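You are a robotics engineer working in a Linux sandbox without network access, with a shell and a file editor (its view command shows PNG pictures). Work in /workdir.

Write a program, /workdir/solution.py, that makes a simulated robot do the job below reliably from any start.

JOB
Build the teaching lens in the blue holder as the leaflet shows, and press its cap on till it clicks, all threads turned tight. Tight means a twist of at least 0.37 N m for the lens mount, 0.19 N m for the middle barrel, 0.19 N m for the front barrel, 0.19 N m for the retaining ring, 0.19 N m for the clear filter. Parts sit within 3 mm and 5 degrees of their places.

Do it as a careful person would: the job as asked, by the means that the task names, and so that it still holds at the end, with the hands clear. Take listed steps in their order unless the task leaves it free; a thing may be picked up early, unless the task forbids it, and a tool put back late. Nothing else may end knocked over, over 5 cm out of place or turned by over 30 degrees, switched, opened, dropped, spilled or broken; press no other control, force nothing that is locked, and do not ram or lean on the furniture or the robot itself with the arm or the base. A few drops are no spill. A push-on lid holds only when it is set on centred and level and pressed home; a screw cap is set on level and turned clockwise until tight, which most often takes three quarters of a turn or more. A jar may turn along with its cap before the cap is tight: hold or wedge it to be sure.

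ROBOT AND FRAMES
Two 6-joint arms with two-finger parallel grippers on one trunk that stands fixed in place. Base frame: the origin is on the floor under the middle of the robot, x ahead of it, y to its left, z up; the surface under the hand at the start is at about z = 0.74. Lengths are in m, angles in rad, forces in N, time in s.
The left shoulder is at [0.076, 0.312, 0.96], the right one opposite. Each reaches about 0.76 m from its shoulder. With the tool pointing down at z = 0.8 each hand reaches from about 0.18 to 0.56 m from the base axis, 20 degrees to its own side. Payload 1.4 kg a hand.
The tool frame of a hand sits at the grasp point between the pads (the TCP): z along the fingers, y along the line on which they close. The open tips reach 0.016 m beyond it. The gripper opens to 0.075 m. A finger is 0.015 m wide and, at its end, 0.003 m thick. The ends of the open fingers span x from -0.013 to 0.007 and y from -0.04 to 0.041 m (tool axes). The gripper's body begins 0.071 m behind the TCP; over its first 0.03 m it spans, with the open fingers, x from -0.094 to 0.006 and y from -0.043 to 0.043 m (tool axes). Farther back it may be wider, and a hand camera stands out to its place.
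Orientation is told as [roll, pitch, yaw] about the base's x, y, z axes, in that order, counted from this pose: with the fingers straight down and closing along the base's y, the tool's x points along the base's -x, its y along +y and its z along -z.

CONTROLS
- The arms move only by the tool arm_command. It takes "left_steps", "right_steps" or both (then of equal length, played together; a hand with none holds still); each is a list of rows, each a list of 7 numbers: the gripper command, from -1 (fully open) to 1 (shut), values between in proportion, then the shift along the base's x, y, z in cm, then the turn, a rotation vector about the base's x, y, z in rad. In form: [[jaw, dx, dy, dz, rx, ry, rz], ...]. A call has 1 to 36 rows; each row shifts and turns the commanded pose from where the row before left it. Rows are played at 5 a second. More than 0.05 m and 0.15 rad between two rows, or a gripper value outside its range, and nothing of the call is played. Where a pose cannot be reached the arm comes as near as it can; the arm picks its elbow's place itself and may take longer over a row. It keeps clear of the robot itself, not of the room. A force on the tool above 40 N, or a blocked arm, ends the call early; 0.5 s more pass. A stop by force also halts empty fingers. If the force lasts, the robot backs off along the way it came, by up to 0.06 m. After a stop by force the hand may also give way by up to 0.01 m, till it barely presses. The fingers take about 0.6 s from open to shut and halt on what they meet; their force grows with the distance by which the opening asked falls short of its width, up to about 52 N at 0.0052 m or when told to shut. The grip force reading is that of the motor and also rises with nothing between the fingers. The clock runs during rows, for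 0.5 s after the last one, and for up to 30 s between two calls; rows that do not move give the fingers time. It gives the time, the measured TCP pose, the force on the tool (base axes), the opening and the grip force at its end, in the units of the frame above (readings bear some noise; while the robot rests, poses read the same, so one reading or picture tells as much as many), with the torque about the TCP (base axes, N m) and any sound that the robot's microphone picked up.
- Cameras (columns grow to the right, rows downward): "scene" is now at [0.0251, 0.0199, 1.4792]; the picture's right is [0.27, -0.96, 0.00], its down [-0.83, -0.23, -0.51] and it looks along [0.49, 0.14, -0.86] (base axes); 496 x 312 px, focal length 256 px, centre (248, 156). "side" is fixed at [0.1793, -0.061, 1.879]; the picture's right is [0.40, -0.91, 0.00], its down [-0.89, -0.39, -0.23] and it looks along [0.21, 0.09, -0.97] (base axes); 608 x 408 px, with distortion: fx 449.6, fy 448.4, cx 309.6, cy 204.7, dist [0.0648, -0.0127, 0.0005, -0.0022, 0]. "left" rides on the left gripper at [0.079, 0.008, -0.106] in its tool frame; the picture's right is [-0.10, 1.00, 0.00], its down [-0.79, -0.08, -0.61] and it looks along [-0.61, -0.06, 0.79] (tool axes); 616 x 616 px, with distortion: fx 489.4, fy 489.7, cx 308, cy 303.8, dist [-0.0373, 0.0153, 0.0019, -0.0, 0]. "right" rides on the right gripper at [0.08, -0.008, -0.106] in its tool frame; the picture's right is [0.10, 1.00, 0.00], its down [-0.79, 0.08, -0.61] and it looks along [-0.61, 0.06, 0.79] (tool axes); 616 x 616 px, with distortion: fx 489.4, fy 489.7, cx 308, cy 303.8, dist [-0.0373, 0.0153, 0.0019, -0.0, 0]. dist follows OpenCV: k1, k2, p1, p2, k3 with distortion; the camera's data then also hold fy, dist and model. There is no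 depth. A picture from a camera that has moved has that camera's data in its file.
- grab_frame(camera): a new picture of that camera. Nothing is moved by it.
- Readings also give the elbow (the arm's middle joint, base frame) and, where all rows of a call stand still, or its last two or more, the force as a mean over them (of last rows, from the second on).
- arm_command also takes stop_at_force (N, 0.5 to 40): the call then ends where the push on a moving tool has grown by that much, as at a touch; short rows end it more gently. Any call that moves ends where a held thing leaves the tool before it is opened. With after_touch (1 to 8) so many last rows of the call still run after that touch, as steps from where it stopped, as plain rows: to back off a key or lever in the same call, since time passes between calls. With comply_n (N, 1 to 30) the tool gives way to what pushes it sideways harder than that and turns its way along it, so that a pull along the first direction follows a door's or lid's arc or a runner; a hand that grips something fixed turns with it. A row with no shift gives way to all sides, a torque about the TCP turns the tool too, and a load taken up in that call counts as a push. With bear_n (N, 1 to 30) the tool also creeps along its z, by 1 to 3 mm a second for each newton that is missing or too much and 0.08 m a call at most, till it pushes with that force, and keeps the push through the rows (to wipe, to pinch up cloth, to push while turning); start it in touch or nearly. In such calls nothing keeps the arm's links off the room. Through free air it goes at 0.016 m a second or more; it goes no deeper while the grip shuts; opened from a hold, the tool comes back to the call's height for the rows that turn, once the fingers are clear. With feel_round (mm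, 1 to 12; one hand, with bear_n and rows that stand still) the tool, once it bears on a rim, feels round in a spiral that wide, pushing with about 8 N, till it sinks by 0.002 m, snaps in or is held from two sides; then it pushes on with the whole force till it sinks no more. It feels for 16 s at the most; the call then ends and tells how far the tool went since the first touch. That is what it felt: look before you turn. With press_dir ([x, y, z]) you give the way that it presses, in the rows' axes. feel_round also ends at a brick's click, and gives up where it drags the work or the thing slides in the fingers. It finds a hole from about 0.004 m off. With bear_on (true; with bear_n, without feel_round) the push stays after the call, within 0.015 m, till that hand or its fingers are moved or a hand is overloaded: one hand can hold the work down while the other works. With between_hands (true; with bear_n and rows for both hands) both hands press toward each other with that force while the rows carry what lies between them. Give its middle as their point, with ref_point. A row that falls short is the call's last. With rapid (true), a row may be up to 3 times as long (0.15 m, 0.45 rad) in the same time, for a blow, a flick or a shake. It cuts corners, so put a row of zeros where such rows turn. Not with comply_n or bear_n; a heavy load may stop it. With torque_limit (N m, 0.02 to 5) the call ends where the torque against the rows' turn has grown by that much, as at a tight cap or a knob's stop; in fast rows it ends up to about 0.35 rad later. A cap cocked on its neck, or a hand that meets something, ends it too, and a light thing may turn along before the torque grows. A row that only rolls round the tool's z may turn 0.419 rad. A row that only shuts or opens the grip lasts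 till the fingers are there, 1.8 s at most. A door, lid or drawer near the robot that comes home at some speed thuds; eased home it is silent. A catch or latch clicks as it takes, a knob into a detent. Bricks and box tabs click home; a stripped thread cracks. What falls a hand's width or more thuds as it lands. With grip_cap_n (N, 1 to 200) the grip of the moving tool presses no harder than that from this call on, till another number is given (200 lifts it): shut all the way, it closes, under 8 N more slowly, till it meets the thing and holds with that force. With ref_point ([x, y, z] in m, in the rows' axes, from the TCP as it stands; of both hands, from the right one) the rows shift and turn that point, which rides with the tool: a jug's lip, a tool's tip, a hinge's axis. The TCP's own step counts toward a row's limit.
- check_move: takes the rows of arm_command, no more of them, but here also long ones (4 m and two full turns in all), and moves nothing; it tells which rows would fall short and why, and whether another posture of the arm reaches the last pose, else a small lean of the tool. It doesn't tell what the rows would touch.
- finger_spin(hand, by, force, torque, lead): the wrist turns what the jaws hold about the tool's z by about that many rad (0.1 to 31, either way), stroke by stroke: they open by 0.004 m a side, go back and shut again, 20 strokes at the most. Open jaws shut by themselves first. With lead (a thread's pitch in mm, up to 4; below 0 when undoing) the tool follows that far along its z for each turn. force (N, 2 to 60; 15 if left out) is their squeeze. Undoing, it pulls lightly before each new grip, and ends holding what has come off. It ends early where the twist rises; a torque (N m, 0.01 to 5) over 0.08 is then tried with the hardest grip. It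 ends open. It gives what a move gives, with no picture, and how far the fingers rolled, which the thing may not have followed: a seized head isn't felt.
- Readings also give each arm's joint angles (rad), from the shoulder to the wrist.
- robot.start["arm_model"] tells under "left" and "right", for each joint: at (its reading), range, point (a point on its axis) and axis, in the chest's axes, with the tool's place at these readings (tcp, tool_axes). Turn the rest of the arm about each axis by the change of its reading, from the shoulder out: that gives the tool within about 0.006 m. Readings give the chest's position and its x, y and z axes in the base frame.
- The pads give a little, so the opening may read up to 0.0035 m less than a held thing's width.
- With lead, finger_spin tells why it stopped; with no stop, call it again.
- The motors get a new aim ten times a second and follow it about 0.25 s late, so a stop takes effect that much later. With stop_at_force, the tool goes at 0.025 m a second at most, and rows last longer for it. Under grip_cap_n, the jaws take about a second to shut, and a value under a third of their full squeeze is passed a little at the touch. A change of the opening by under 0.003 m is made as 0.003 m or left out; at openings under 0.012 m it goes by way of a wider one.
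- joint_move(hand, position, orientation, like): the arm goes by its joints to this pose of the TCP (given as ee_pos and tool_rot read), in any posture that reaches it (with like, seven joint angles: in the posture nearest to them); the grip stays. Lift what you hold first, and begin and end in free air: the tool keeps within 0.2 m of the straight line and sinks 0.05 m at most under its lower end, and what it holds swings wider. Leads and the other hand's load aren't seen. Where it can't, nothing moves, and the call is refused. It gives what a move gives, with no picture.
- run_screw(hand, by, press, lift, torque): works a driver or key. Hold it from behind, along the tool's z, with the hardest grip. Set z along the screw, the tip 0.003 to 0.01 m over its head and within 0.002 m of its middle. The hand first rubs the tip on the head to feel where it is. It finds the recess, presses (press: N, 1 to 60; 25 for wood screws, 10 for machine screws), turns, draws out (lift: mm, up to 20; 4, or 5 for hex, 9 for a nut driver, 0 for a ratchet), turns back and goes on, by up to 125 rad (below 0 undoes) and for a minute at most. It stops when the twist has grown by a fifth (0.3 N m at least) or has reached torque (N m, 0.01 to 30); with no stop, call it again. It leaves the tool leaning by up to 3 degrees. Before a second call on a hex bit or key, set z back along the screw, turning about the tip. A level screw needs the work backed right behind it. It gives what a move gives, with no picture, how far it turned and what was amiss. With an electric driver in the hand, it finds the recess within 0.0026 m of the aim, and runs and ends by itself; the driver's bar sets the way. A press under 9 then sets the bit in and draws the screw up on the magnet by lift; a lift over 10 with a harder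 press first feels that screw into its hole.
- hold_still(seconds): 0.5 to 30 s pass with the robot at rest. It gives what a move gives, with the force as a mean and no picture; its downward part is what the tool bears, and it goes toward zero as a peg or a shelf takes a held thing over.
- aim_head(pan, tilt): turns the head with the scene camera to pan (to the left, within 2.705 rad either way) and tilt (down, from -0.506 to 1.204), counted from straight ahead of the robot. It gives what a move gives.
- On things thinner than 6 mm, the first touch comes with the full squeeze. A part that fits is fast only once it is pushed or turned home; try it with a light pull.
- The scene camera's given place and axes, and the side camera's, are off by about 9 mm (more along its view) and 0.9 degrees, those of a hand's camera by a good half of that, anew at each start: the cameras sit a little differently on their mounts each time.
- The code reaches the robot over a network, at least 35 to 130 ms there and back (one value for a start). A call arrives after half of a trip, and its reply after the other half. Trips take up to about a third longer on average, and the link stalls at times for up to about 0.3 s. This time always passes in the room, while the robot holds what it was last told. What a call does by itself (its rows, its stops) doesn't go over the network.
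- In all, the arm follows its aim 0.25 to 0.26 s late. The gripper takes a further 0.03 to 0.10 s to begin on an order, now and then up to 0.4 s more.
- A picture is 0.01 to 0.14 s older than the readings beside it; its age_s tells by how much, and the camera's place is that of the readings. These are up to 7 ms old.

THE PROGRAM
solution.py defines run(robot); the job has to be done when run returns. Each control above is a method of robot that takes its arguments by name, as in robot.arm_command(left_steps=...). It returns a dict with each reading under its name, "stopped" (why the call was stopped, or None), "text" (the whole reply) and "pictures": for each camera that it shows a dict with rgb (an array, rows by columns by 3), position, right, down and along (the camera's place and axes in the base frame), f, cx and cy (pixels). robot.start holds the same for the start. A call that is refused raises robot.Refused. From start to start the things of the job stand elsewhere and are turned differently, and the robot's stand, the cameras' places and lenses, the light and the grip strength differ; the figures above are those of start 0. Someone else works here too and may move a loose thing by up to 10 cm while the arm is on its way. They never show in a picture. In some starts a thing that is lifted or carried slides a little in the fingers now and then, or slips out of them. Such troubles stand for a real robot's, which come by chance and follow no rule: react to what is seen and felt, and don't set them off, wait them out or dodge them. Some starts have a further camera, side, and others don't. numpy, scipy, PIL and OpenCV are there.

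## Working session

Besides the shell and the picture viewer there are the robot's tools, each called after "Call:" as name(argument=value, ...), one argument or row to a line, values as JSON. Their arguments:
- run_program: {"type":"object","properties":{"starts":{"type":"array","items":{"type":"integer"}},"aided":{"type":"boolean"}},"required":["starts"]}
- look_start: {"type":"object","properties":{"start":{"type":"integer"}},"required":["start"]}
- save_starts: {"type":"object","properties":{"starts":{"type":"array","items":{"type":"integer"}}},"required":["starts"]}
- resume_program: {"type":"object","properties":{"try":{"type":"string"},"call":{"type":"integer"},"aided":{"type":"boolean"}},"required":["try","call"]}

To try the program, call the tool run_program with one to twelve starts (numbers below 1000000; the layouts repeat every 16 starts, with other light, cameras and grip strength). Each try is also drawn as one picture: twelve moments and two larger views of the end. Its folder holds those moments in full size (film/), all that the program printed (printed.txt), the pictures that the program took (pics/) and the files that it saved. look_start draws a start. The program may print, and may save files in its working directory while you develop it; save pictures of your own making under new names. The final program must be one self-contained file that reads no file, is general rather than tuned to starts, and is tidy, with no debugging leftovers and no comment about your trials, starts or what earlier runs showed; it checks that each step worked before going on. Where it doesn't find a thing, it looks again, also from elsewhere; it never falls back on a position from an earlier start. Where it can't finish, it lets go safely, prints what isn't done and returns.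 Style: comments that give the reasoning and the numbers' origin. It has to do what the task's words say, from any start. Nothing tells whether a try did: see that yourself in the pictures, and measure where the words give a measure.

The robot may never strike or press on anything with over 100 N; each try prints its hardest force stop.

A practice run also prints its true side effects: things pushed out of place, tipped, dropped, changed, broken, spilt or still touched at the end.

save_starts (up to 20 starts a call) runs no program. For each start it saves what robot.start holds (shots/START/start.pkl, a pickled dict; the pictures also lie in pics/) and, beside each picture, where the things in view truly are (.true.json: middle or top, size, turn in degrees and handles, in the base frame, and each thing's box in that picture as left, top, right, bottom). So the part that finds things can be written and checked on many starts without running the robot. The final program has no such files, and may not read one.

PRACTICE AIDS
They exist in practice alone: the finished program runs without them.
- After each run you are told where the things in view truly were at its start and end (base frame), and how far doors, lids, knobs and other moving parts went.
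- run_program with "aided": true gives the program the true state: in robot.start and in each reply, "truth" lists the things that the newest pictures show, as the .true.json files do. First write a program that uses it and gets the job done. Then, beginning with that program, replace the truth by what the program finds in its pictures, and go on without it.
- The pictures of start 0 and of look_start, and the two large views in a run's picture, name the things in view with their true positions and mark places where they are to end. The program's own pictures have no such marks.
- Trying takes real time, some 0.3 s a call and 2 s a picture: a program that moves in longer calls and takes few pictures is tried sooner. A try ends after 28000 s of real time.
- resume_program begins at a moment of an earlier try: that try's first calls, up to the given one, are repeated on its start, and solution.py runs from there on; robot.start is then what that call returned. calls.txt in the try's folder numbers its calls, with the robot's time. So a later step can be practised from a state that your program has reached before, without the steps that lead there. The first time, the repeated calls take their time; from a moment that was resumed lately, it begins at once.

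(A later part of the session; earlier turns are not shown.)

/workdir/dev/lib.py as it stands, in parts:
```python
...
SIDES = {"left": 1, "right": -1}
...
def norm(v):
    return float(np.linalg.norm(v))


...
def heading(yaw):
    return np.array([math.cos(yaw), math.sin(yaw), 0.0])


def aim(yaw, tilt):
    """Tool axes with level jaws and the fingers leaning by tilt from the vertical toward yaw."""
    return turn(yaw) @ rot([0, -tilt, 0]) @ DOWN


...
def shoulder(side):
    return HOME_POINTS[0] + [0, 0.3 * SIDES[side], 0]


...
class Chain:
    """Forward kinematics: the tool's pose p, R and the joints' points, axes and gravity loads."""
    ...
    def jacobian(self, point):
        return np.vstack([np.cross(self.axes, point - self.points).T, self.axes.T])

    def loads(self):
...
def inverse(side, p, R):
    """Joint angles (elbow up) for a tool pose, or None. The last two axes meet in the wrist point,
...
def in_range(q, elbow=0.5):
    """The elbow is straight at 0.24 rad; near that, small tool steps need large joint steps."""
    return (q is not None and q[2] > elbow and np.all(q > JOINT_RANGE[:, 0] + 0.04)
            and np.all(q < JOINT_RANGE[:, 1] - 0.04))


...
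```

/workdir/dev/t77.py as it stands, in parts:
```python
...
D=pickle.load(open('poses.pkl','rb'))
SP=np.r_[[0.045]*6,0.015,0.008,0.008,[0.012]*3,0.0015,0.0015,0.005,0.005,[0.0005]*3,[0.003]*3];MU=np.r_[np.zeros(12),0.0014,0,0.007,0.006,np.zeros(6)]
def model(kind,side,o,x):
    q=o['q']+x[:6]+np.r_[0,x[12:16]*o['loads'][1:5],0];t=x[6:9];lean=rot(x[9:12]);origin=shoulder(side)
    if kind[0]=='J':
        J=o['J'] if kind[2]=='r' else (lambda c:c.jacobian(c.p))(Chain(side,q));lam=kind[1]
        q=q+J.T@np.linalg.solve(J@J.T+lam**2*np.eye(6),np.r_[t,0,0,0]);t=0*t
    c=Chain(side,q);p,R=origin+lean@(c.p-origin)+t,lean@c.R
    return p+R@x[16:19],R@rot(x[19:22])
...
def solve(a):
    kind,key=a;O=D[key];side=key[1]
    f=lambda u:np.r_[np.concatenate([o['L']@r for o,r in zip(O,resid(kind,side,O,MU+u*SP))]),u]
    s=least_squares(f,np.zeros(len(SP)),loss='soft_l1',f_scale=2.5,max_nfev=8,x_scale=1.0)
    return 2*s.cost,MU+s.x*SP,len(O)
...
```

```bash
cd /workdir/dev; export OMP_NUM_THREADS=1 OPENBLAS_NUM_THREADS=1; sed -i 's/max_nfev=8/max_nfev=25/; s/\[0.0005\]\*3,\[0.003\]\*3\]/[0.001]*3,[0.008]*3]/' t77.py; time python3 t77.py "[('C',),('J',0.0,'r'),('J',0.01,'r'),('J',0.015,'r'),('J',0.02,'r'),('J',0.03,'r')]" "[k for k in D if k[0].startswith('043') and (k[1]=='right' or k[0][-3:] in ('143','147','155'))]" | cut -c1-200
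```

```text
('C',) [62, 43, 24, 13, 83, 44, 133, 83, 12, 115, 84, 80, 57, 256, 288] 1378
('J', 0.0, 'r') [52, 44, 24, 13, 55, 43, 133, 70, 12, 115, 63, 76, 51, 234, 116] 1100
('J', 0.01, 'r') [52, 44, 24, 13, 55, 44, 133, 68, 12, 115, 63, 69, 52, 233, 115] 1092
('J', 0.015, 'r') [53, 45, 24, 13, 54, 46, 134, 68, 12, 115, 63, 66, 53, 231, 115] 1092
('J', 0.02, 'r') [54, 46, 25, 14, 54, 47, 136, 67, 12, 116, 64, 71, 56, 231, 116] 1108
('J', 0.03, 'r') [62, 49, 26, 14, 57, 50, 142, 71, 13, 117, 69, 113, 67, 233, 123] 1206
[150, 114, 72, 48, 96, 78, 300, 180, 48, 258, 138, 114, 126, 396, 150]
('043_start121', 'right') [ 0.002 -0.001  0.013  0.037  0.011 -0.002] [13.1  1.9  0.  -4.  -9.6  0.1  0.5  0.3  9.8  4.9]
('043_start122', 'right') [ 0.005  0.005  0.017  0.01   0.021 -0.05 ] [  6.9   2.4  -3.3  -0.3 -26.    0.4   0.8   0.    8.7   5.6]
('043_start125', 'right') [-0.004 -0.007  0.01  -0.03  -0.014 -0.016] [ -4.3   0.5  -2.8   1.  -20.8  -0.3   1.8  -0.    8.4   6.1]
('043_start130', 'right') [-0.011 -0.008  0.001 -0.014 -0.033 -0.002] [ -3.3  -1.   -2.5  -3.8 -11.5  -0.8   1.2   0.1  11.1   6. ]
('043_start136', 'right') [-0.004  0.007  0.013  0.054 -0.027  0.012] [ 16.5  -3.9  -4.6  -2.9 -23.3  -0.3   0.8  -0.3   7.9   5.4]
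('043_start141', 'right') [-0.002  0.019 -0.004 -0.038 -0.012 -0.015] [ -3.7  -1.1   8.    0.3 -18.8  -0.1   0.    1.4  17.7   3.2]
('043_start143', 'left') [ 0.002 -0.002  0.001 -0.02   0.015 -0.011] [ -5.1  -2.4  -1.8  -0.2 -15.7  -0.2   1.1   0.5   8.4   7.1]
('043_start143', 'right') [0.005 0.003 0.005 0.058 0.013 0.04 ] [ 16.1  -1.6  -4.2  -1.5 -19.3   0.4   0.8   0.8  13.    6.8]
('043_start146', 'right') [-0.012 -0.006 -0.    -0.014 -0.039 -0.013] [ -3.6  -0.8  -2.4  -4.6 -11.1  -0.9   1.2  -0.    8.4   6. ]
('043_start147', 'left') [ 0.005  0.002 -0.001  0.01   0.006  0.105] [  1.8   4.2  -4.5   0.1 -23.6  -0.3   1.1   0.6   9.    6.5]
('043_start147', 'right') [ 0.008  0.012 -0.014  0.074  0.025 -0.007] [ 14.3   1.4  -7.    1.1 -16.7   0.6   0.5   0.    7.9   8.3]
('043_start148', 'right') [-0.012 -0.007 -0.023 -0.051 -0.03   0.08 ] [-21.3  -5.8  -8.3   4.9 -17.5  -0.8   1.8  -0.7  11.3   6.2]
('043_start153', 'right') [ 0.005 -0.002  0.014  0.037  0.014 -0.002] [ 13.9   1.6  -1.5  -1.5 -11.9   0.3   0.6   0.1   8.8   7.5]
('043_start155', 'left') [-0.005  0.011 -0.001  0.041 -0.012 -0.012] [ 11.1   0.5  -3.   -1.5 -20.7   0.3   0.5   1.2   7.9   6.4]
('043_start155', 'right') [ 0.004  0.002  0.01   0.093  0.027 -0.019] [25.8  5.6 -4.3 -2.4 -9.5  0.3  0.6 -0.6 12.9  6.4]
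real	0m39.559s
user	1m17.101s
sys	0m0.183s
```

```bash
cd /workdir/dev; export OMP_NUM_THREADS=1 OPENBLAS_NUM_THREADS=1; cat > t79.py <<'EOF'
from t77 import *
from multiprocessing import Pool
kind=('J',0.012,'r');keys=[k for k in D if len(D[k])>=12]
if not os.path.exists('truecal.pkl'): pickle.dump(dict(zip(keys,Pool(2).map(solve,[(kind,k) for k in keys]))),open('truecal.pkl','wb'))
X=pickle.load(open('truecal.pkl','rb'))
for side in SIDES:
    xs=np.array([X[k][1] for k in X if k[1]==side]);print(side,len(xs),'\n mean',(xs.mean(0)*1e3).round(1),'\n sd  ',(xs.std(0)*1e3).round(1))
    res=[]
    for reach in (0.2,0.26,0.32,0.38,0.44):
      for az in (-0.9,-0.6,-0.3,0,0.3,0.6):
        for z in (0.76,0.85,0.96):
          for tilt in (0,0.3):
            p=np.r_[shoulder(side)[:2],z]+heading(az*SIDES[side])*reach;q=inverse(side,p,aim(az*SIDES[side],tilt))
            if not in_range(q,0.8): continue
            c=Chain(side,q);o=dict(q=q,loads=c.loads(),J=c.jacobian(c.p));d=np.array([model(kind,side,o,x)[0]-c.p for x in xs])
            res.append((round(norm(d.std(0))*1e3,1),reach,az,z,tilt,(d.mean(0)*1e3).round(1).tolist(),(d.std(0)*1e3).round(1).tolist(),q.round(2).tolist()))
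    for r in sorted(res)[:4]: print(r)
for k in sorted(X,key=lambda k:(k[1],int(k[0][9:])%16)): print(k[1][0],int(k[0][9:])%16,(X[k][1][6:8]*1e3).round(),end='; ')
EOF
time python3 t79.py
```

```text
left 24 
 mean [ -0.2   2.3   2.2  -5.2  -0.6  22.5  -0.2   0.7  -1.8  -0.8 -17.1   0.    0.9   0.8   7.8   7.1   0.1   0.3   0.3   0.3  -2.9  -1.4] 
 sd   [ 4.8  5.1  6.  32.  17.2 41.3  9.2  2.2  1.2  1.8  4.2  0.3  0.2  0.4  1.4  1.8  0.8  0.2  1.2  4.6  4.   1.3]
(2.0, 0.26, 0, 0.96, 0, [-0.5, -0.1, -0.6], [0.9, 0.7, 1.7], [-0.0, 0.12, 1.77, 1.24, 1.57, 0.0])
(2.0, 0.32, 0, 0.96, 0, [-0.5, -0.0, -0.5], [0.9, 0.6, 1.7], [-0.0, 0.36, 1.48, 1.3, 1.57, 0.0])
(2.0, 0.38, 0, 0.85, 0, [-0.1, -0.1, -0.3], [1.0, 0.6, 1.7], [-0.0, 0.67, 1.45, 1.02, 1.57, 0.0])
(2.0, 0.38, 0, 0.96, 0, [-0.5, -0.0, -0.5], [0.9, 0.6, 1.7], [-0.0, 0.62, 1.09, 1.43, 1.57, 0.0])
right 18 
 mean [  1.3   3.5   3.8  27.4   3.7  -1.4   8.1   0.2  -2.8  -0.8 -17.8   0.1   0.9   0.3   9.6   6.3   0.2   0.    0.1   1.   -0.8  -0.1] 
 sd   [ 5.1  6.2  8.7 46.9 18.7 29.9 10.6  2.3  3.3  1.6  5.5  0.4  0.3  0.4  2.5  1.4  0.5  0.3  0.7  3.1  3.5  1.3]
(2.4, 0.32, 0, 0.85, 0, [0.3, -0.2, 0.4], [1.4, 0.6, 1.9], [0.0, 0.45, 1.8, 0.89, 1.57, -0.0])
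(2.4, 0.38, 0, 0.76, 0, [0.4, -0.2, 0.5], [1.5, 0.5, 1.8], [0.0, 0.82, 1.57, 0.75, 1.57, -0.0])
(2.4, 0.38, 0, 0.85, 0, [0.1, -0.1, 0.3], [1.5, 0.5, 1.9], [0.0, 0.67, 1.45, 1.02, 1.57, -0.0])
(2.5, 0.26, 0, 0.85, 0, [0.5, -0.3, 0.2], [1.4, 0.8, 1.9], [0.0, 0.25, 2.08, 0.81, 1.57, -0.0])
l 0 [12. -2.]; l 1 [-1.  1.]; l 2 [15.  2.]; l 2 [15.  2.]; l 2 [15.  3.]; l 3 [2. 4.]; l 3 [2. 4.]; l 4 [6. 0.]; l 6 [-0. -1.]; l 8 [ 7. -3.]; l 8 [ 7. -3.]; l 9 [-14.   4.]; l 9 [-14.   4.]; l 9 [-14.   3.]; l 9 [-14.   3.]; l 10 [-5. -0.]; l 10 [-5.  0.]; l 11 [11.  1.]; l 13 [-4. -0.]; l 13 [-4. -0.]; l 13 [-3. -0.]; l 13 [-5. -0.]; l 15 [-5. -2.]; l 15 [-5. -2.]; r 3 [14.  1.]; r 3 [14.  1.]; r 4 [-18.  -3.]; r 8 [16. -4.]; r 8 [16. -4.]; r 9 [12.  1.]; r 9 [13.  2.]; r 9 [13.  2.]; r 9 [13.  1.]; r 10 [7. 3.]; r 10 [7. 2.]; r 11 [26.  5.]; r 13 [-4.  0.]; r 13 [-4. -0.]; r 13 [-4.  0.]; r 13 [-4. -2.]; r 15 [16. -2.]; r 15 [16. -2.]; 
real	0m31.358s
user	0m57.177s
sys	0m0.076s
```

```bash
cd /workdir && cp -r src old/src_2015 && wc -l src/*.py && cat build.sh && cat src/a_geometry.py src/b_kit.py
```

```text
   148 src/a_geometry.py
   114 src/b_kit.py
   377 src/c_vision.py
   133 src/d_rig.py
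   177 src/e_hand.py
    72 src/f_plan.py
   205 src/g_bench.py
   163 src/h_planner.py
   214 src/i_righter.py
   253 src/j_handler.py
   280 src/k_job.py
  2136 total
#!/bin/bash
# usage: build.sh [experiment file]
cd /workdir
cat src/[a-z]_*.py > dev/lib.py; cat dev/devtools.py >> dev/lib.py
cat dev/lib.py "$@" > solution.py
python3 -m py_compile solution.py
import math

import cv2
import numpy as np
from scipy.optimize import linear_sum_assignment
from scipy.spatial.transform import Rotation

MM = 1e-3
TABLE = 0.74
WORK_X, WORK_Y = (0.18, 0.82), (-0.62, 0.78)  # this robot's table; the next one has a kit of its own
UP = np.array([0.0, 0.0, 1.0])
SIDES = {"left": 1, "right": -1}

# ----------------------------------------------------------------------------------------------
# Geometry and kinematics
# ----------------------------------------------------------------------------------------------

DOWN = np.diag([-1.0, 1.0, -1.0])  # the tool's axes at roll = pitch = yaw = 0


def norm(v):
    return float(np.linalg.norm(v))


def skew(v):
    return np.array([[0, -v[2], v[1]], [v[2], 0, -v[0]], [-v[1], v[0], 0]], float)


def rot(v):
    """Rotation matrix of a rotation vector."""
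    return cv2.Rodrigues(np.array(v, float))[0]


def rotvec(R):
    return Rotation.from_matrix(R).as_rotvec()


def turn(angle):
    return rot(UP * angle)


def heading(yaw):
    return np.array([math.cos(yaw), math.sin(yaw), 0.0])


def aim(yaw, tilt):
    """Tool axes with level jaws and the fingers leaning by tilt from the vertical toward yaw."""
    return turn(yaw) @ rot([0, -tilt, 0]) @ DOWN


def yaw_of(R):
    return math.atan2(-R[0, 1], R[1, 1])


def between(a, b):
    """Rotation vector that takes the unit vector a to b."""
    w = np.cross(a, b)
    return w * math.atan2(norm(w), a @ b) / max(norm(w), 1e-12)


def frame_of(axis):
    """Some right-handed frame whose z is the given axis."""
    x = np.cross([0, 1.0, 0] if abs(axis[1]) < 0.9 else [1.0, 0, 0], axis)
    x /= norm(x)
    return np.column_stack([x, np.cross(axis, x), axis])


# The figures of robot.start["arm_model"], brought to the posture with the upper arm upright and
# the tool straight down. The two arms are mirror images, 0.3 m to either side.
HOME_ANGLES = np.array([0, 0, math.pi / 2, math.pi / 2, math.pi / 2, 0])
HOME_POINTS = np.array([[0.06, 0, 0.96], [0.08, 0, 0.96], [0.08, 0, 1.224],
                        [0.325, 0, 1.284], [0.325, 0, 1.21], [0.325, 0, 1.1747]])
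HOME_TCP = np.array([0.281, 0, 1.0437])
JOINT_RANGE = np.array([[-2.583, 3.019], [-1.536, 2.059], [0.035, 3.054],
                        [-1.536, 1.536], [0.035, 3.107], [-2.059, 2.059]])
# Rough link masses (joint that carries it, kg, place); only the pattern of the sag matters.
LINK_MASSES = [(1, 1.0, (0.08, 0, 1.1)), (2, 0.9, (0.2, 0, 1.27)),
               (3, 0.4, (0.34, 0, 1.24)), (5, 0.9, (0.325, 0, 1.14))]


def shoulder(side):
    return HOME_POINTS[0] + [0, 0.3 * SIDES[side], 0]


def bearing(side, p):
    """Direction in which the place p lies, seen from that arm's first joint."""
    s = shoulder(side)
    return math.atan2(p[1] - s[1], p[0] - s[0])


class Chain:
    """Forward kinematics: the tool's pose p, R and the joints' points, axes and gravity loads."""

    def __init__(self, side, q):
        s = SIDES[side]
        self.shift = np.array([0, 0.3 * s, 0])
        axes = np.array([[0, 0, -s], [0, 1, 0], [0, 1, 0], [0, 1, 0], [s, 0, 0], [0, 0, s]], float)
        R, t = np.eye(3), np.zeros(3)
        self.points, self.axes, self.links = np.zeros((6, 3)), np.zeros((6, 3)), []
        for i in range(6):
            point = HOME_POINTS[i] + self.shift
            self.points[i], self.axes[i] = R @ point + t, R @ axes[i]
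            step = rot(axes[i] * (q[i] - HOME_ANGLES[i]))
            R, t = R @ step, t + R @ (point - step @ point)
            self.links.append((R, t))
        self.p, self.R = R @ (HOME_TCP + self.shift) + t, R @ DOWN

    def jacobian(self, point):
        return np.vstack([np.cross(self.axes, point - self.points).T, self.axes.T])

    def loads(self):
        torque = np.zeros(6)
        for link, mass, place in LINK_MASSES:
            R, t = self.links[link]
            arm, axes = R @ (place + self.shift) + t - self.points, self.axes
            lever = axes[:, 1] * arm[:, 0] - axes[:, 0] * arm[:, 1]
            torque[:link + 1] += 9.81 * mass * lever[:link + 1]
        return torque


def inverse(side, p, R):
    """Joint angles (elbow up) for a tool pose, or None. The last two axes meet in the wrist point,
    and the three middle joints are parallel, so this has a closed form."""
    s = SIDES[side]
    wrist = p + R @ np.array([-0.044, 0, -0.1663]) - shoulder(side)
    azimuth = math.atan2(wrist[1], wrist[0])
    M = turn(-azimuth) @ R @ DOWN
    pitch = math.atan2(M[0, 2], M[2, 2])
    x = math.hypot(wrist[0], wrist[1]) - 0.02 + 0.074 * math.sin(pitch)
    z = wrist[2] + 0.074 * math.cos(pitch)
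    upper, fore = 0.264, math.hypot(0.245, 0.06)
    cosine = (x * x + z * z - upper ** 2 - fore ** 2) / (2 * upper * fore)
    if abs(cosine) > 1:
        return None
    bend = math.acos(cosine)
    lift = math.atan2(x, z) - math.atan2(fore * math.sin(bend), upper + fore * cosine)
    elbow = bend - math.atan2(0.245, 0.06) + math.pi / 2
    return np.array([-s * azimuth, lift, elbow, pitch - lift - elbow + math.pi,
                     math.pi / 2 - s * math.asin(np.clip(M[1, 2], -1, 1)),
                     s * math.atan2(M[1, 0], M[1, 1])])


def in_range(q, elbow=0.5):
    """The elbow is straight at 0.24 rad; near that, small tool steps need large joint steps."""
    return (q is not None and q[2] > elbow and np.all(q > JOINT_RANGE[:, 0] + 0.04)
            and np.all(q < JOINT_RANGE[:, 1] - 0.04))


# ----------------------------------------------------------------------------------------------
# The kit
# ----------------------------------------------------------------------------------------------

class Shape:
    """A turned part, in mm above its foot. rings: solid rings (inner r, outer r, z0, z1), which
    hide what lies behind them. edges: what shows as a line in a picture, circles (r, z) and the
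    outlines of cylinders (r, z0, z1)."""

    def __init__(self, rings, edges, warp=np.eye(3)):
        self.rings, self.edges, self.warp = np.array(rings, float), list(edges), warp
        self.radius, self.height = self.rings[:, 1].max() * MM, self.rings[:, 3].max() * MM

    def carrying(self, other, z):
        """This shape with another one standing on its axis at the height z."""
        z /= MM
        raised = [(e[0], *(h + z for h in e[1:])) for e in other.edges]
        return Shape(np.vstack([self.rings, other.rings + [0, 0, z, z]]), self.edges + raised)

    def squashed(self, direction, scale):
        """This shape made narrower along a direction (in the frame in which it is looked for)."""
        return Shape(self.rings, self.edges, np.eye(3) - (1 - scale) * np.outer(direction, direction))


class Part:
    """Heights of the part's foot above the table (mm): seat, when it is home; rest, when it is set
    on but not yet turned or pressed; entry, where its bore or spigot begins to guide it. wall: the
    radius at which it is gripped. tip: how high above its foot the fingers end, so that they stay
    clear of the parts below. ends: faint edges and those of the underside, which tell which way
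    round a fallen part lies."""

    def __init__(self, name, colour, shape, fit="loose", seat=0, rest=None, entry=0, wall=0, tip=0,
                 turns=0, torque=0, soft=False, ends=()):
        self.name, self.colour, self.shape = name, np.array(colour), shape
        self.whole = Shape(shape.rings, shape.edges + list(ends))
        self.fit, self.turns, self.torque, self.soft = fit, turns, torque, soft
        self.seat, self.rest, self.entry = seat * MM, (rest or seat) * MM, entry * MM
        self.wall, self.tip = wall * MM, tip * MM


# Colours of the wall, as tone() gives them, and the brightness of the middle. What shows in the
# middle of an open ring depends on the view.
BLACK, GREY, GOLD, RED = (-1.6, 0, 0), (-0.45, 0, 0), (-0.8, 0.15, 0.5), (-1.5, 0.9, 0)
DARK, CLEAR, OPEN = (-1.7,), (-0.2,), (np.nan,)

HOLDER = Part("holder", (), Shape(
    [(-1, 43.8, 0, 13.9), (20.4, 43.8, 13.9, 19.1), (20.4, 40.9, 19.1, 22), (20.4, 28.2, 22, 24)],
    [(43.8, -1.4), (43.8, 19.1), (40.9, 22), (28.25, 23.9), (20.45, 23.9), (19.6, 13.9),
     (28.25, 22), (43.8, 3.5, 18)]))

# In the leaflet's order. The sizes are measured from close pictures of the parts.
KIT = [
    Part("lens mount", GREY + OPEN, Shape(
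        [(13, 19, 0, 6), (13, 27, 6, 10), (15.2, 23, 10, 27), (15.2, 20.3, 27, 34), (13, 16, 10, 20)],
        [(15.2, 32.9), (19.35, 33.9), (22.95, 26.9), (22.95, 10), (26.95, 10), (26.95, 6), (13, 20),
         (22.95, 11, 26), (20.45, 28, 32)]),
        "thread", seat=18, rest=19, entry=24, wall=23, tip=13, turns=0.17, torque=0.37,
        ends=[(18, -0.1), (19.1, 0.8), (13, 0)]),
    Part("small lens cell", GOLD + DARK, Shape(
        [(12.8, 14.8, 0, 24), (-1, 14, 0, 20.8)],
        [(14.8, 23.5), (12.8, 24), (14.8, 0.3), (14.8, 1.3, 23)]),
        seat=38, entry=52, wall=14.8, tip=15, ends=[(11, 20.8), (12.3, -0.6)]),
    Part("aperture ring", BLACK + OPEN, Shape(
        [(23.3, 28, 0, 17.5)],
        [(27.85, 17.4), (23.25, 17.4), (28, 0.3), (23.25, 1), (27.85, 1.3, 16.4)]),
        seat=28, entry=45, wall=28, tip=4),
    Part("middle barrel", GREY + OPEN, Shape(
        [(20.8, 28, 0, 8.5), (16.5, 24.3, 7.3, 17.5), (12.9, 24.3, 16.5, 29.8), (18.2, 24.3, 29.8, 33.4),
         (18.2, 22.2, 33.4, 40)],
        [(18.15, 39.3), (21.35, 40.3), (24.3, 33.4), (24.3, 8.6), (28, 8.6), (28.1, 1.1), (12.9, 29.8),
         (12.9, 16.5), (24.2, 9.6, 32.4), (22.2, 34.4, 38.3)]),
        "thread", seat=46, rest=49, entry=52, wall=24.3, tip=17, turns=3, torque=0.19,
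        ends=[(21, 0.5), (20.8, 7), (16.5, 7.5)]),
    Part("iris unit", RED + OPEN, Shape(
        [(14.2, 17.9, 0, 18), (5.2, 16, 10.5, 12)],
        [(17.9, 18), (14.15, 18.2), (17.8, 0.7), (17.8, 1.4, 17.2)]),
        seat=76, entry=86, wall=17.8, tip=11, ends=[(5, 11.25), (13.2, 17), (13.8, -0.3)]),
    Part("flat lens cell", GREY + DARK, Shape(
        [(15.3, 17.7, 3, 15), (-1, 16.5, 3, 12), (-1, 12.9, 0, 4)],
        [(17.15, 15.2), (15.25, 15.2), (17.85, 3.1), (17.85, 3.3, 14.2)]),
        seat=91, entry=94, wall=17.8, tip=4.5, ends=[(12.9, 0.8), (10.8, 0.15), (13, 2.9)]),
    Part("focus ring", BLACK + OPEN, Shape(
        [(24.9, 28.3, 0, 24)],
        [(28.4, 24.1), (24.9, 24.1), (27.9, 0.1), (25.1, 0.6), (28.9, 6, 23)]),
        seat=55, entry=81, wall=28.9, tip=8, soft=True, ends=[(28.25, 5.3)]),
    Part("front barrel", GREY + OPEN, Shape(
        [(23, 28.8, 0, 8), (18.6, 28.8, 7, 28), (15.9, 28.8, 27, 32), (21.3, 28.8, 32, 38), (21.3, 25.9, 38, 43.8)],
        [(21.3, 42.8), (24.95, 43.8), (28.85, 37.9), (28.85, 0.1), (15.9, 31.9), (15.9, 27), (25.95, 38.1),
         (21.3, 31.9), (28.85, 1.1, 36)]),
        "thread", seat=80, rest=83, entry=99, wall=28.8, tip=20, turns=3, torque=0.19,
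        ends=[(22.75, 0.75), (22.8, 6.1), (18.65, 7.1)]),
    Part("large lens cell", GOLD + DARK, Shape(
        [(18.8, 20.8, 0, 20), (-1, 20, 0, 16.3)],
        [(20.8, 19.5), (18.85, 19.9), (20.8, 0.3), (20.8, 1.1, 19)]),
        seat=112, entry=124, wall=20.8, tip=12.5, ends=[(17, 16.3), (18.25, -0.5)]),
    Part("retaining ring", BLACK + OPEN, Shape(
        [(26.5, 28.8, 0, 22), (18.9, 26.5, 9, 17)],
        [(28.75, 21.9), (26.5, 21.9), (28.75, 0), (18.85, 16.9), (19.35, 9), (28.85, 15.9), (28.85, 14.1),
         (28.75, 1, 21)]),
        "thread", seat=118, rest=121, entry=125, wall=28.8, tip=6, turns=3, torque=0.19,
        ends=[(25.6, 0.15), (21.65, 7.4)]),
    Part("clear filter", GREY + CLEAR, Shape(
        [(24.9, 27.7, 2.5, 10), (23.1, 26, 0, 3.9)],
        [(27.6, 10.4), (24.85, 9.9), (27.45, 2.2), (23.1, 3.9), (27.8, 3.5, 9.4)]),
        "thread", seat=138, rest=139, entry=141, wall=27.8, tip=4.5, turns=2, torque=0.19,
        ends=[(25.8, 0.1), (23.8, -0.2)]),
    Part("front cap", BLACK + DARK, Shape(
        [(-1, 28.2, 3.5, 11.5), (-1, 24.5, 0, 3.5)],
        [(28, 11), (28.15, 3.1), (28.45, 4.1, 10)]),
        "snap", seat=145, rest=147, entry=148, wall=28.4, tip=4.5, ends=[(24.85, 0.2), (25, 2.1)]),
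]
THINGS = [HOLDER] + KIT
```

```bash
cd /workdir && cat src/d_rig.py
```

```text
# ----------------------------------------------------------------------------------------------
# Calibration: where the hands and the things truly are
# ----------------------------------------------------------------------------------------------

class Rig:
    """The motors' readings are degrees off, so one Kalman filter learns both arms' errors together
    with the places of the things on the table, from every picture of a hand camera. Per arm: joint
    zeros, camera mount, shift and turn of the arm's foot, sag of the four loaded joints, and a small
    slack (play, whatever else is left) that holds only near the posture of the last picture."""

    ZEROS, MOUNT, FOOT, SAG, SLACK = (np.arange(a, b) for a, b in ((0, 6), (6, 12), (12, 18), (18, 22), (22, 28)))
    SLACK_SPREAD = np.array([0.0006, 0.0009, 0.0006, 0.002, 0.002, 0.002])
    SPREAD = np.r_[[0.045] * 6, MOUNT_SPREAD, 0.015, 0.008, 0.008, [0.012] * 3,
                   0.0015, 0.0015, 0.005, 0.005, SLACK_SPREAD]
    USUAL_SAG = 0.0014, 0, 0.007, 0.006  # rad per N m

    def __init__(self):
        self.x, self.C = np.zeros(56 + 2 * len(THINGS)), np.eye(56 + 2 * len(THINGS))
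        self.first = {"left": 0, "right": 28}
        self.last_posture = {side: np.zeros(6) for side in SIDES}
        for side in SIDES:
            self.forget(side)

    def forget(self, side):
        self.reset(self.first[side] + np.arange(28), 0.0, np.diag(self.SPREAD ** 2))
        self.x[self.first[side] + self.SAG] = self.USUAL_SAG

    def slots(self, thing):
        return 56 + 2 * THINGS.index(thing) + np.arange(2)

    def place(self, thing):
        return np.r_[self.x[self.slots(thing)], TABLE]

    def reset(self, slots, mean, covariance):
        self.x[slots] = mean
        self.C[slots, :] = self.C[:, slots] = 0
        self.C[np.ix_(slots, slots)] = covariance

    def put(self, thing, place, spread):
        self.reset(self.slots(thing), place[:2], np.eye(2) * spread ** 2)

    def mount(self, side):
        return mount_with(side, self.x[self.first[side] + self.MOUNT])

    def slack_share(self, side, q):
        return math.exp(-norm(q - self.last_posture[side]) / 0.6)

    def chain(self, side, q):
        """The arm's chain at the motor angles q, its loads, and the tool's true pose."""
        x = self.x[self.first[side]:]
        loads = Chain(side, q).loads()[1:5]
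        chain = Chain(side, q + x[self.ZEROS] + np.r_[0, x[self.SAG] * loads, 0])
        foot, slack = x[self.FOOT], x[self.SLACK] * self.slack_share(side, q)
        lean, origin = rot(foot[3:]), shoulder(side)
        return chain, loads, origin + lean @ (chain.p - origin) + foot[:3] + slack[:3], rot(slack[3:]) @ lean @ chain.R

    def tool(self, side, q):
        return self.chain(side, q)[2:]

    def motors_for(self, side, p, R):
        """The motor angles that bring the tool truly to p, R; None where it can't get there."""
        x, origin = self.x[self.first[side]:], shoulder(side)
        foot, q, sag, slack = x[self.FOOT], None, np.zeros(6), np.zeros(6)
        lean = rot(foot[3:])
        for _ in range(2):
            if q is not None:
                slack = x[self.SLACK] * self.slack_share(side, q)
            q = inverse(side, origin + lean.T @ (p - slack[:3] - foot[:3] - origin), lean.T @ rot(-slack[3:]) @ R)
            if q is None:
                return None
            q = q - x[self.ZEROS]
            sag[1:5] = x[self.SAG] * Chain(side, q - sag).loads()[1:5]
            q = q - sag
        return q

    def new_posture(self, side, q):
        """Before a picture: the slack is forgotten as far as the arm has moved. Any move at all may
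        take up the gears' play anew."""
        keep = self.slack_share(side, q) * (0.8 if norm(q - self.last_posture[side]) > 0.001 else 1)
        slots = self.first[side] + self.SLACK
        self.x[slots] *= keep
        self.C[slots, :] *= keep
        self.C[:, slots] *= keep
        self.C[slots, slots] += (1 - keep ** 2) * self.SLACK_SPREAD ** 2
        self.last_posture[side] = q

    def camera(self, side, q):
        """The camera's true pose, and how it (shift, turn) depends on the filter's state."""
        chain, loads, p, R = self.chain(side, q)
        place, axes = self.mount(side)
        eye, first = p + R @ place, self.first[side]
        joints = chain.jacobian(chain.p + chain.R @ place)
        J = np.zeros((6, len(self.x)))
        J[:, first + self.ZEROS] = joints
        J[:, first + self.SAG] = joints[:, 1:5] * loads
        J[:, first + self.MOUNT] = np.kron(np.eye(2), R)
        for slots, pivot in ((self.FOOT, shoulder(side)), (self.SLACK, p)):
            J[:, first + slots] = np.block([[np.eye(3), -skew(eye - pivot)], [np.zeros((3, 3)), np.eye(3)]])
        return eye, R @ axes, J

    def expect(self, side, q, thing):
        """Foot and axis of an upright thing in the camera's frame, and their dependence on the state."""
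        eye, axes, J = self.camera(side, q)
        ray = self.place(thing) - eye
        G = np.vstack([axes.T @ (skew(ray) @ J[3:] - J[:3]), -frame_of(axes[2])[:, :2].T @ axes.T @ J[3:]])
        G[:3, self.slots(thing)] = axes.T[:, :2]
        return axes.T @ ray, axes[2], G

    def learn(self, side, q, thing, fit, height):
        """Takes in a fit whose edges lie about this high above the foot, unless it contradicts what
        is known (chi-square over 30 with five degrees of freedom)."""
        F, middle = frame_of(fit.axis)[:, :2], fit.foot + fit.axis * height
        # Besides the grain, the shapes are good to about 0.15 mm, 0.3 % in size and 0.25 degrees.
        floor = np.diag([0.00015 ** 2] * 3 + [0.0045 ** 2] * 2)
        floor[:3, :3] += np.outer(middle, middle) * 0.003 ** 2
        lever = np.eye(5)
        lever[:3, 3:] = skew(fit.axis * height) @ F
        noise = np.linalg.inv(0.3 * fit.information + np.diag([1e2] * 3 + [1] * 2)) + lever @ floor @ lever.T
        before = self.x.copy()
        for _ in range(2):
            foot, axis, G = self.expect(side, q, thing)
            miss = np.r_[fit.foot - foot, F.T @ np.cross(axis, fit.axis)] + G @ (self.x - before)
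            spread = np.linalg.inv(G @ self.C @ G.T + noise)
            gain = self.C @ G.T @ spread
            self.x = before + gain @ miss
        if miss @ spread @ miss > 30:
            self.x = before
            return False
        self.C = self.C - gain @ G @ self.C
        self.C = (self.C + self.C.T) / 2
        return True
```

```bash
cd /workdir && cat src/e_hand.py src/f_plan.py
```

```text
# ----------------------------------------------------------------------------------------------
# Moving a hand
# ----------------------------------------------------------------------------------------------

STIFFNESS = np.array([85.0, 85, 85, 10, 10, 10])  # N m per rad by which a joint trails its command


class Trouble(Exception):
    """A step did not go as it should."""


class DeadEnd(Exception):
    """Trying again would not help."""


class Hand:
    """One arm, moved in true coordinates. Rows count from the last commanded pose, so that pose is
    kept track of (in the motors' terms); bias is what is added to make up for the joints' friction."""

    def __init__(self, job, side):
        self.job, self.rig, self.side = job, job.rig, side
        self.command = self.reading()
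        self.bias = np.zeros(6)
        self.jaw = -1.0
        self.load = None  # the part in the fingers
        self.grasp = None  # its foot and axis in the tool's frame

    def read(self, name):
        return np.array(self.job.last[f"{self.side}_{name}"])

    def reading(self):
        return self.read("ee_pos"), Rotation.from_euler("xyz", self.read("tool_rot")).as_matrix() @ DOWN

    def joints(self):
        """The pose reading is less noisy than the joint readings, so the angles are taken from it."""
        q = inverse(self.side, *self.reading())
        return self.read("joint angles")[[0, 1, 3, 4, 5, 6]] if q is None else q

    def pose(self):
        return self.rig.tool(self.side, self.joints())

    def reaches(self, p, R, elbow=0.5):
        return in_range(self.rig.motors_for(self.side, p, R), elbow)

    def send(self, rows, **options):
        """Returns why these rows were not played to their end, or None."""
        steps = {f"{self.side}_steps": [[float(v) for v in row] for row in rows]}
        return why_stopped(self.job.call("arm_command", **steps, **options))

    def play(self, poses, push=0.0, **options):
        """Plays these true poses, one a row, pressing down with push newtons: each joint is asked
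        on by as much as it yields to that force. Returns why the arm stopped early, or None."""
        steps, (p0, R0) = [], self.command
        q0 = inverse(self.side, p0, R0)
        for p, R in poses:
            q = self.rig.motors_for(self.side, p, R)
            if q is None:
                raise Trouble(f"the {self.side} hand can't reach {p.round(3)}")
            chain = Chain(self.side, q)
            chain = Chain(self.side, q - chain.jacobian(chain.p)[2] * push / STIFFNESS)
            R = rot(self.bias[3:]) @ chain.R
            p = with_bent_elbow(self.side, chain.p + self.bias[:3], R)
            # Joints that go faster than 0.15 rad a row leave the arm swaying when the call ends.
            steps += line(p0, R0, p, R, 0.048, 0.145, 1 if q0 is None else np.abs(q - q0).max() / 0.15)
            p0, R0, q0 = p, R, q
        while steps:
            batch, steps = [self.command] + steps[:36], steps[36:]
            rows = [[self.jaw, *(100 * (b[0] - a[0])), *rotvec(b[1] @ a[1].T)] for a, b in zip(batch, batch[1:])]
            why = self.send(rows, **options)
            if why:
                return why
            self.command = batch[-1]
        return None

    def move(self, poses, push=0.0):
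        why = self.play(poses, push)
        if why:
            raise Trouble(why)

    def go(self, p, R, step=0.012):
        self.move(line(*self.pose(), p, R, step, 0.12) + [(p, R)])

    def settle(self, p, R, point=np.zeros(3), within=0.0004, tries=3):
        """Goes to a pose nearby and corrects the command till this point of the tool rests in place."""
        if norm(self.pose()[0] - p) > 0.003:
            self.move([(p, R)] * 2)
        for _ in range(tries):
            now, axes = self.pose()
            miss, lean = p + R @ point - now - axes @ point, rotvec(R @ axes.T)
            if norm(miss[:2]) < within and abs(miss[2]) < 2 * within + 0.0004 and norm(lean) < 20 * within:
                return
            self.bias += 0.8 * np.r_[miss - np.cross(lean, R @ point), lean]
            self.move([(p, R)] * 2)

    def set_jaws(self, opening):
        """On rubber the fingers overshoot and come back, which stops the call as if the part were lost."""
        self.jaw = jaw_command(opening)
        if self.send([[self.jaw, 0, 0, 0, 0, 0, 0]]):
            self.job.call("hold_still", seconds=0.5)
            self.job.resync()

    def grip(self, part, foot, firm=False, axis=UP, radius=None):
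        """Shuts the fingers across a part's axis. To carry it they shut by only 1.8 mm more than its
        width, which gives about 15 N (rubber needs 3 mm and goes oval with more)."""
        width = 2 * (radius or part.wall)
        self.set_jaws(0 if firm else width - (0.003 if part.soft else 0.0018))
        p, R = self.pose()
        self.load, self.grasp = part, (R.T @ (foot - p), R.T @ axis)
        if abs(self.read("opening") - width) > 0.005:
            raise Trouble(f"the fingers did not shut on the {part.name} as they should")

    def take(self, part, foot, yaw, tilt):
        """Grips a part that stands between the open fingers. An arm that its friction holds may creep
        on while they shut, and fingers that end too low would meet the lens, so the height is checked."""
        p, R = grip_pose(part, foot, yaw, tilt)
        for tries_left in (2, 1, 0):
            self.settle(p, R, within=0.0007)
            self.grip(part, foot)
            if abs(self.pose()[0][2] - p[2]) < 0.002 or not tries_left:
                return
            self.let_go()

    def tip_height(self):
        """How high above the held part's foot the fingers end."""
        return float(((FINGER[2:5] - self.grasp[0]) @ self.grasp[1]).min())

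    def let_go(self):
        """Takes the push off, so that the hand does not spring, and opens the fingers."""
        self.bias = np.zeros(6)
        self.play([self.pose()] * 2)
        self.set_jaws(jaw_gap(self.load.wall))
        self.load = None

    def held(self):
        """Foot and axis of the part in the fingers."""
        p, R = self.pose()
        return p + R @ self.grasp[0], R @ self.grasp[1]

    def pose_to_hold(self, foot, yaw):
        """The tool pose that has the held part upright with its foot at this place."""
        R = aim(0, 0.4)
        R = rot(between(R @ self.grasp[1], UP)) @ R
        R = turn(yaw - yaw_of(R)) @ R
        return foot - R @ self.grasp[0], R


def why_stopped(reply):
    return reply.get("stopped") or next((key for key in reply if "out of reach" in key), None)


def with_bent_elbow(side, p, R):
    """Draws a command toward the shoulder till the elbow is at 0.55 rad, which takes 6 mm at the most.
    An arm that is asked to stretch further can give way at the elbow and sink by centimetres."""
    for shift in np.arange(0, 0.03, 0.0005):
        nearer = p - shift * heading(bearing(side, p))
        q = inverse(side, nearer, R)
        if q is not None and q[2] > 0.55:
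            break
    return nearer


def jaw_command(opening):
    return 1 - 2 * opening / WIDE_OPEN


def jaw_gap(radius):
    """The opening with which to come at a part: 6.5 mm to spare on either side."""
    return min(WIDE_OPEN, 2 * radius + 0.013)


def line(p0, R0, p1, R1, step, angle, count=1):
    """Poses on the straight way from one pose to another, without the first."""
    w = rotvec(R1 @ R0.T)
    n = max(1, math.ceil(max(norm(p1 - p0) / step, norm(w) / angle, count)))
    return [(p0 + (p1 - p0) * k / n, rot(w * k / n) @ R0) for k in range(1, n + 1)]


# ----------------------------------------------------------------------------------------------
# Keeping clear of things
# ----------------------------------------------------------------------------------------------

FLOOR = TABLE + 0.044  # the top of the tallest part: hands travel above it, whatever stands there
STAND_FRONT, STAND_TOP = 0.175, 0.86  # the robot's own stand
PAD = np.array([-0.001, 0, 0.008])  # the middle of the fingers' ends: a held part's axis goes through it
# Cross-sections of a finger in mm: z, x from, x to, thickness.
FINGER_SECTIONS = [(15, -8, 6, 3), (8, -13, 6, 4), (0, -18, 6.5, 5), (-7, -23, 6.5, 6), (-14, -28, 7, 7.5),
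                   (-24, -35, 7, 11.5), (-35, -43, 7, 15.5), (-47, -60, 8, 20), (-60, -94, 8, 26), (-71, -94, 8, 26)]
FINGER_POINTS = np.array([(x, y, z) for z, x0, x1, thick in FINGER_SECTIONS for y in (0, thick)
                          for x in np.linspace(x0, x1, 2 + int((x1 - x0) / 14))]) * MM
# Balls (x, y, z, radius; mm) that cover the rails, the gripper's body, the camera and its stalk.
BODY_BALLS = np.array([(x, y, -78, 10) for x in (-88, -58, -28, 0) for y in (-36, -12, 12, 36)]
                      + [(-44, 0, z, 33) for z in (-100, -130, -160, -190)]
                      + [(x, 0, -106, 9) for x in (0, 15, 30, 45, 60)]
                      + [(x, y, z, r) for x, z, r in ((80, -108, 12), (91, -121, 14)) for y in (-12, 12)]) * MM


def tip_depth(tilt):
    """How far the fingers' lowest corner lies below PAD."""
    corners = FINGER[2:5] - PAD
    return float(np.max(corners[:, 0] * math.sin(tilt) + corners[:, 2] * math.cos(tilt)))


def grip_pose(part, foot, yaw, tilt):
    """The tool pose for gripping an upright part. A hand that leans far grips higher up, to keep its
    camera off the table."""
    R = aim(yaw, tilt)
    tip = max(part.tip, min(part.shape.height - 0.008, 0.1 * (tilt - 0.8)))
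    return foot + UP * (tip + tip_depth(tilt)) - R @ PAD, R


def hand_balls(side, p, R, opening, load=None):
    """Balls (x, y, z, radius) that cover the hand, the forearm and what is held (points in the
    tool's frame)."""
    finger = FINGER_POINTS + [0, opening / 2, 0]
    points = np.vstack([finger, finger * [1, -1, 1]] + ([] if load is None else [load]))
    balls = np.vstack([np.column_stack([points, np.zeros(len(points))]), BODY_BALLS])
    balls[:, :3] = balls[:, :3] @ R.T + p
    q = inverse(side, p, R)
    if q is None:
        return balls
    chain = Chain(side, q)
    elbow, wrist, last = chain.points[2:5]
    motor = last + 0.06 * SIDES[side] * chain.axes[4]
    arm = [motor] + [wrist + (elbow - wrist) * k / 6 for k in range(7)]
    return np.vstack([balls, np.column_stack([arm, np.full(len(arm), 0.045)])])


def corner_distance(out, over):
    return np.where((out > 0) & (over > 0), np.hypot(out, over), np.maximum(out, over))


def gap_to_posts(balls, posts):
    """The least distance to upright cylinders (x, y, radius, top); negative inside."""
    if not len(posts):
        return 1.0
    posts = np.array(posts)
    out = np.hypot(balls[:, :1] - posts[:, 0], balls[:, 1:2] - posts[:, 1]) - posts[:, 2]
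    over = balls[:, 2:3] - posts[:, 3]
    return float((corner_distance(out, over) - balls[:, 3:]).min())


def gap_to_stand(balls):
    return float((corner_distance(balls[:, 0] - STAND_FRONT, balls[:, 2] - STAND_TOP) - balls[:, 3]).min())


def lowest(balls):
    return float((balls[:, 2] - balls[:, 3]).min())
```

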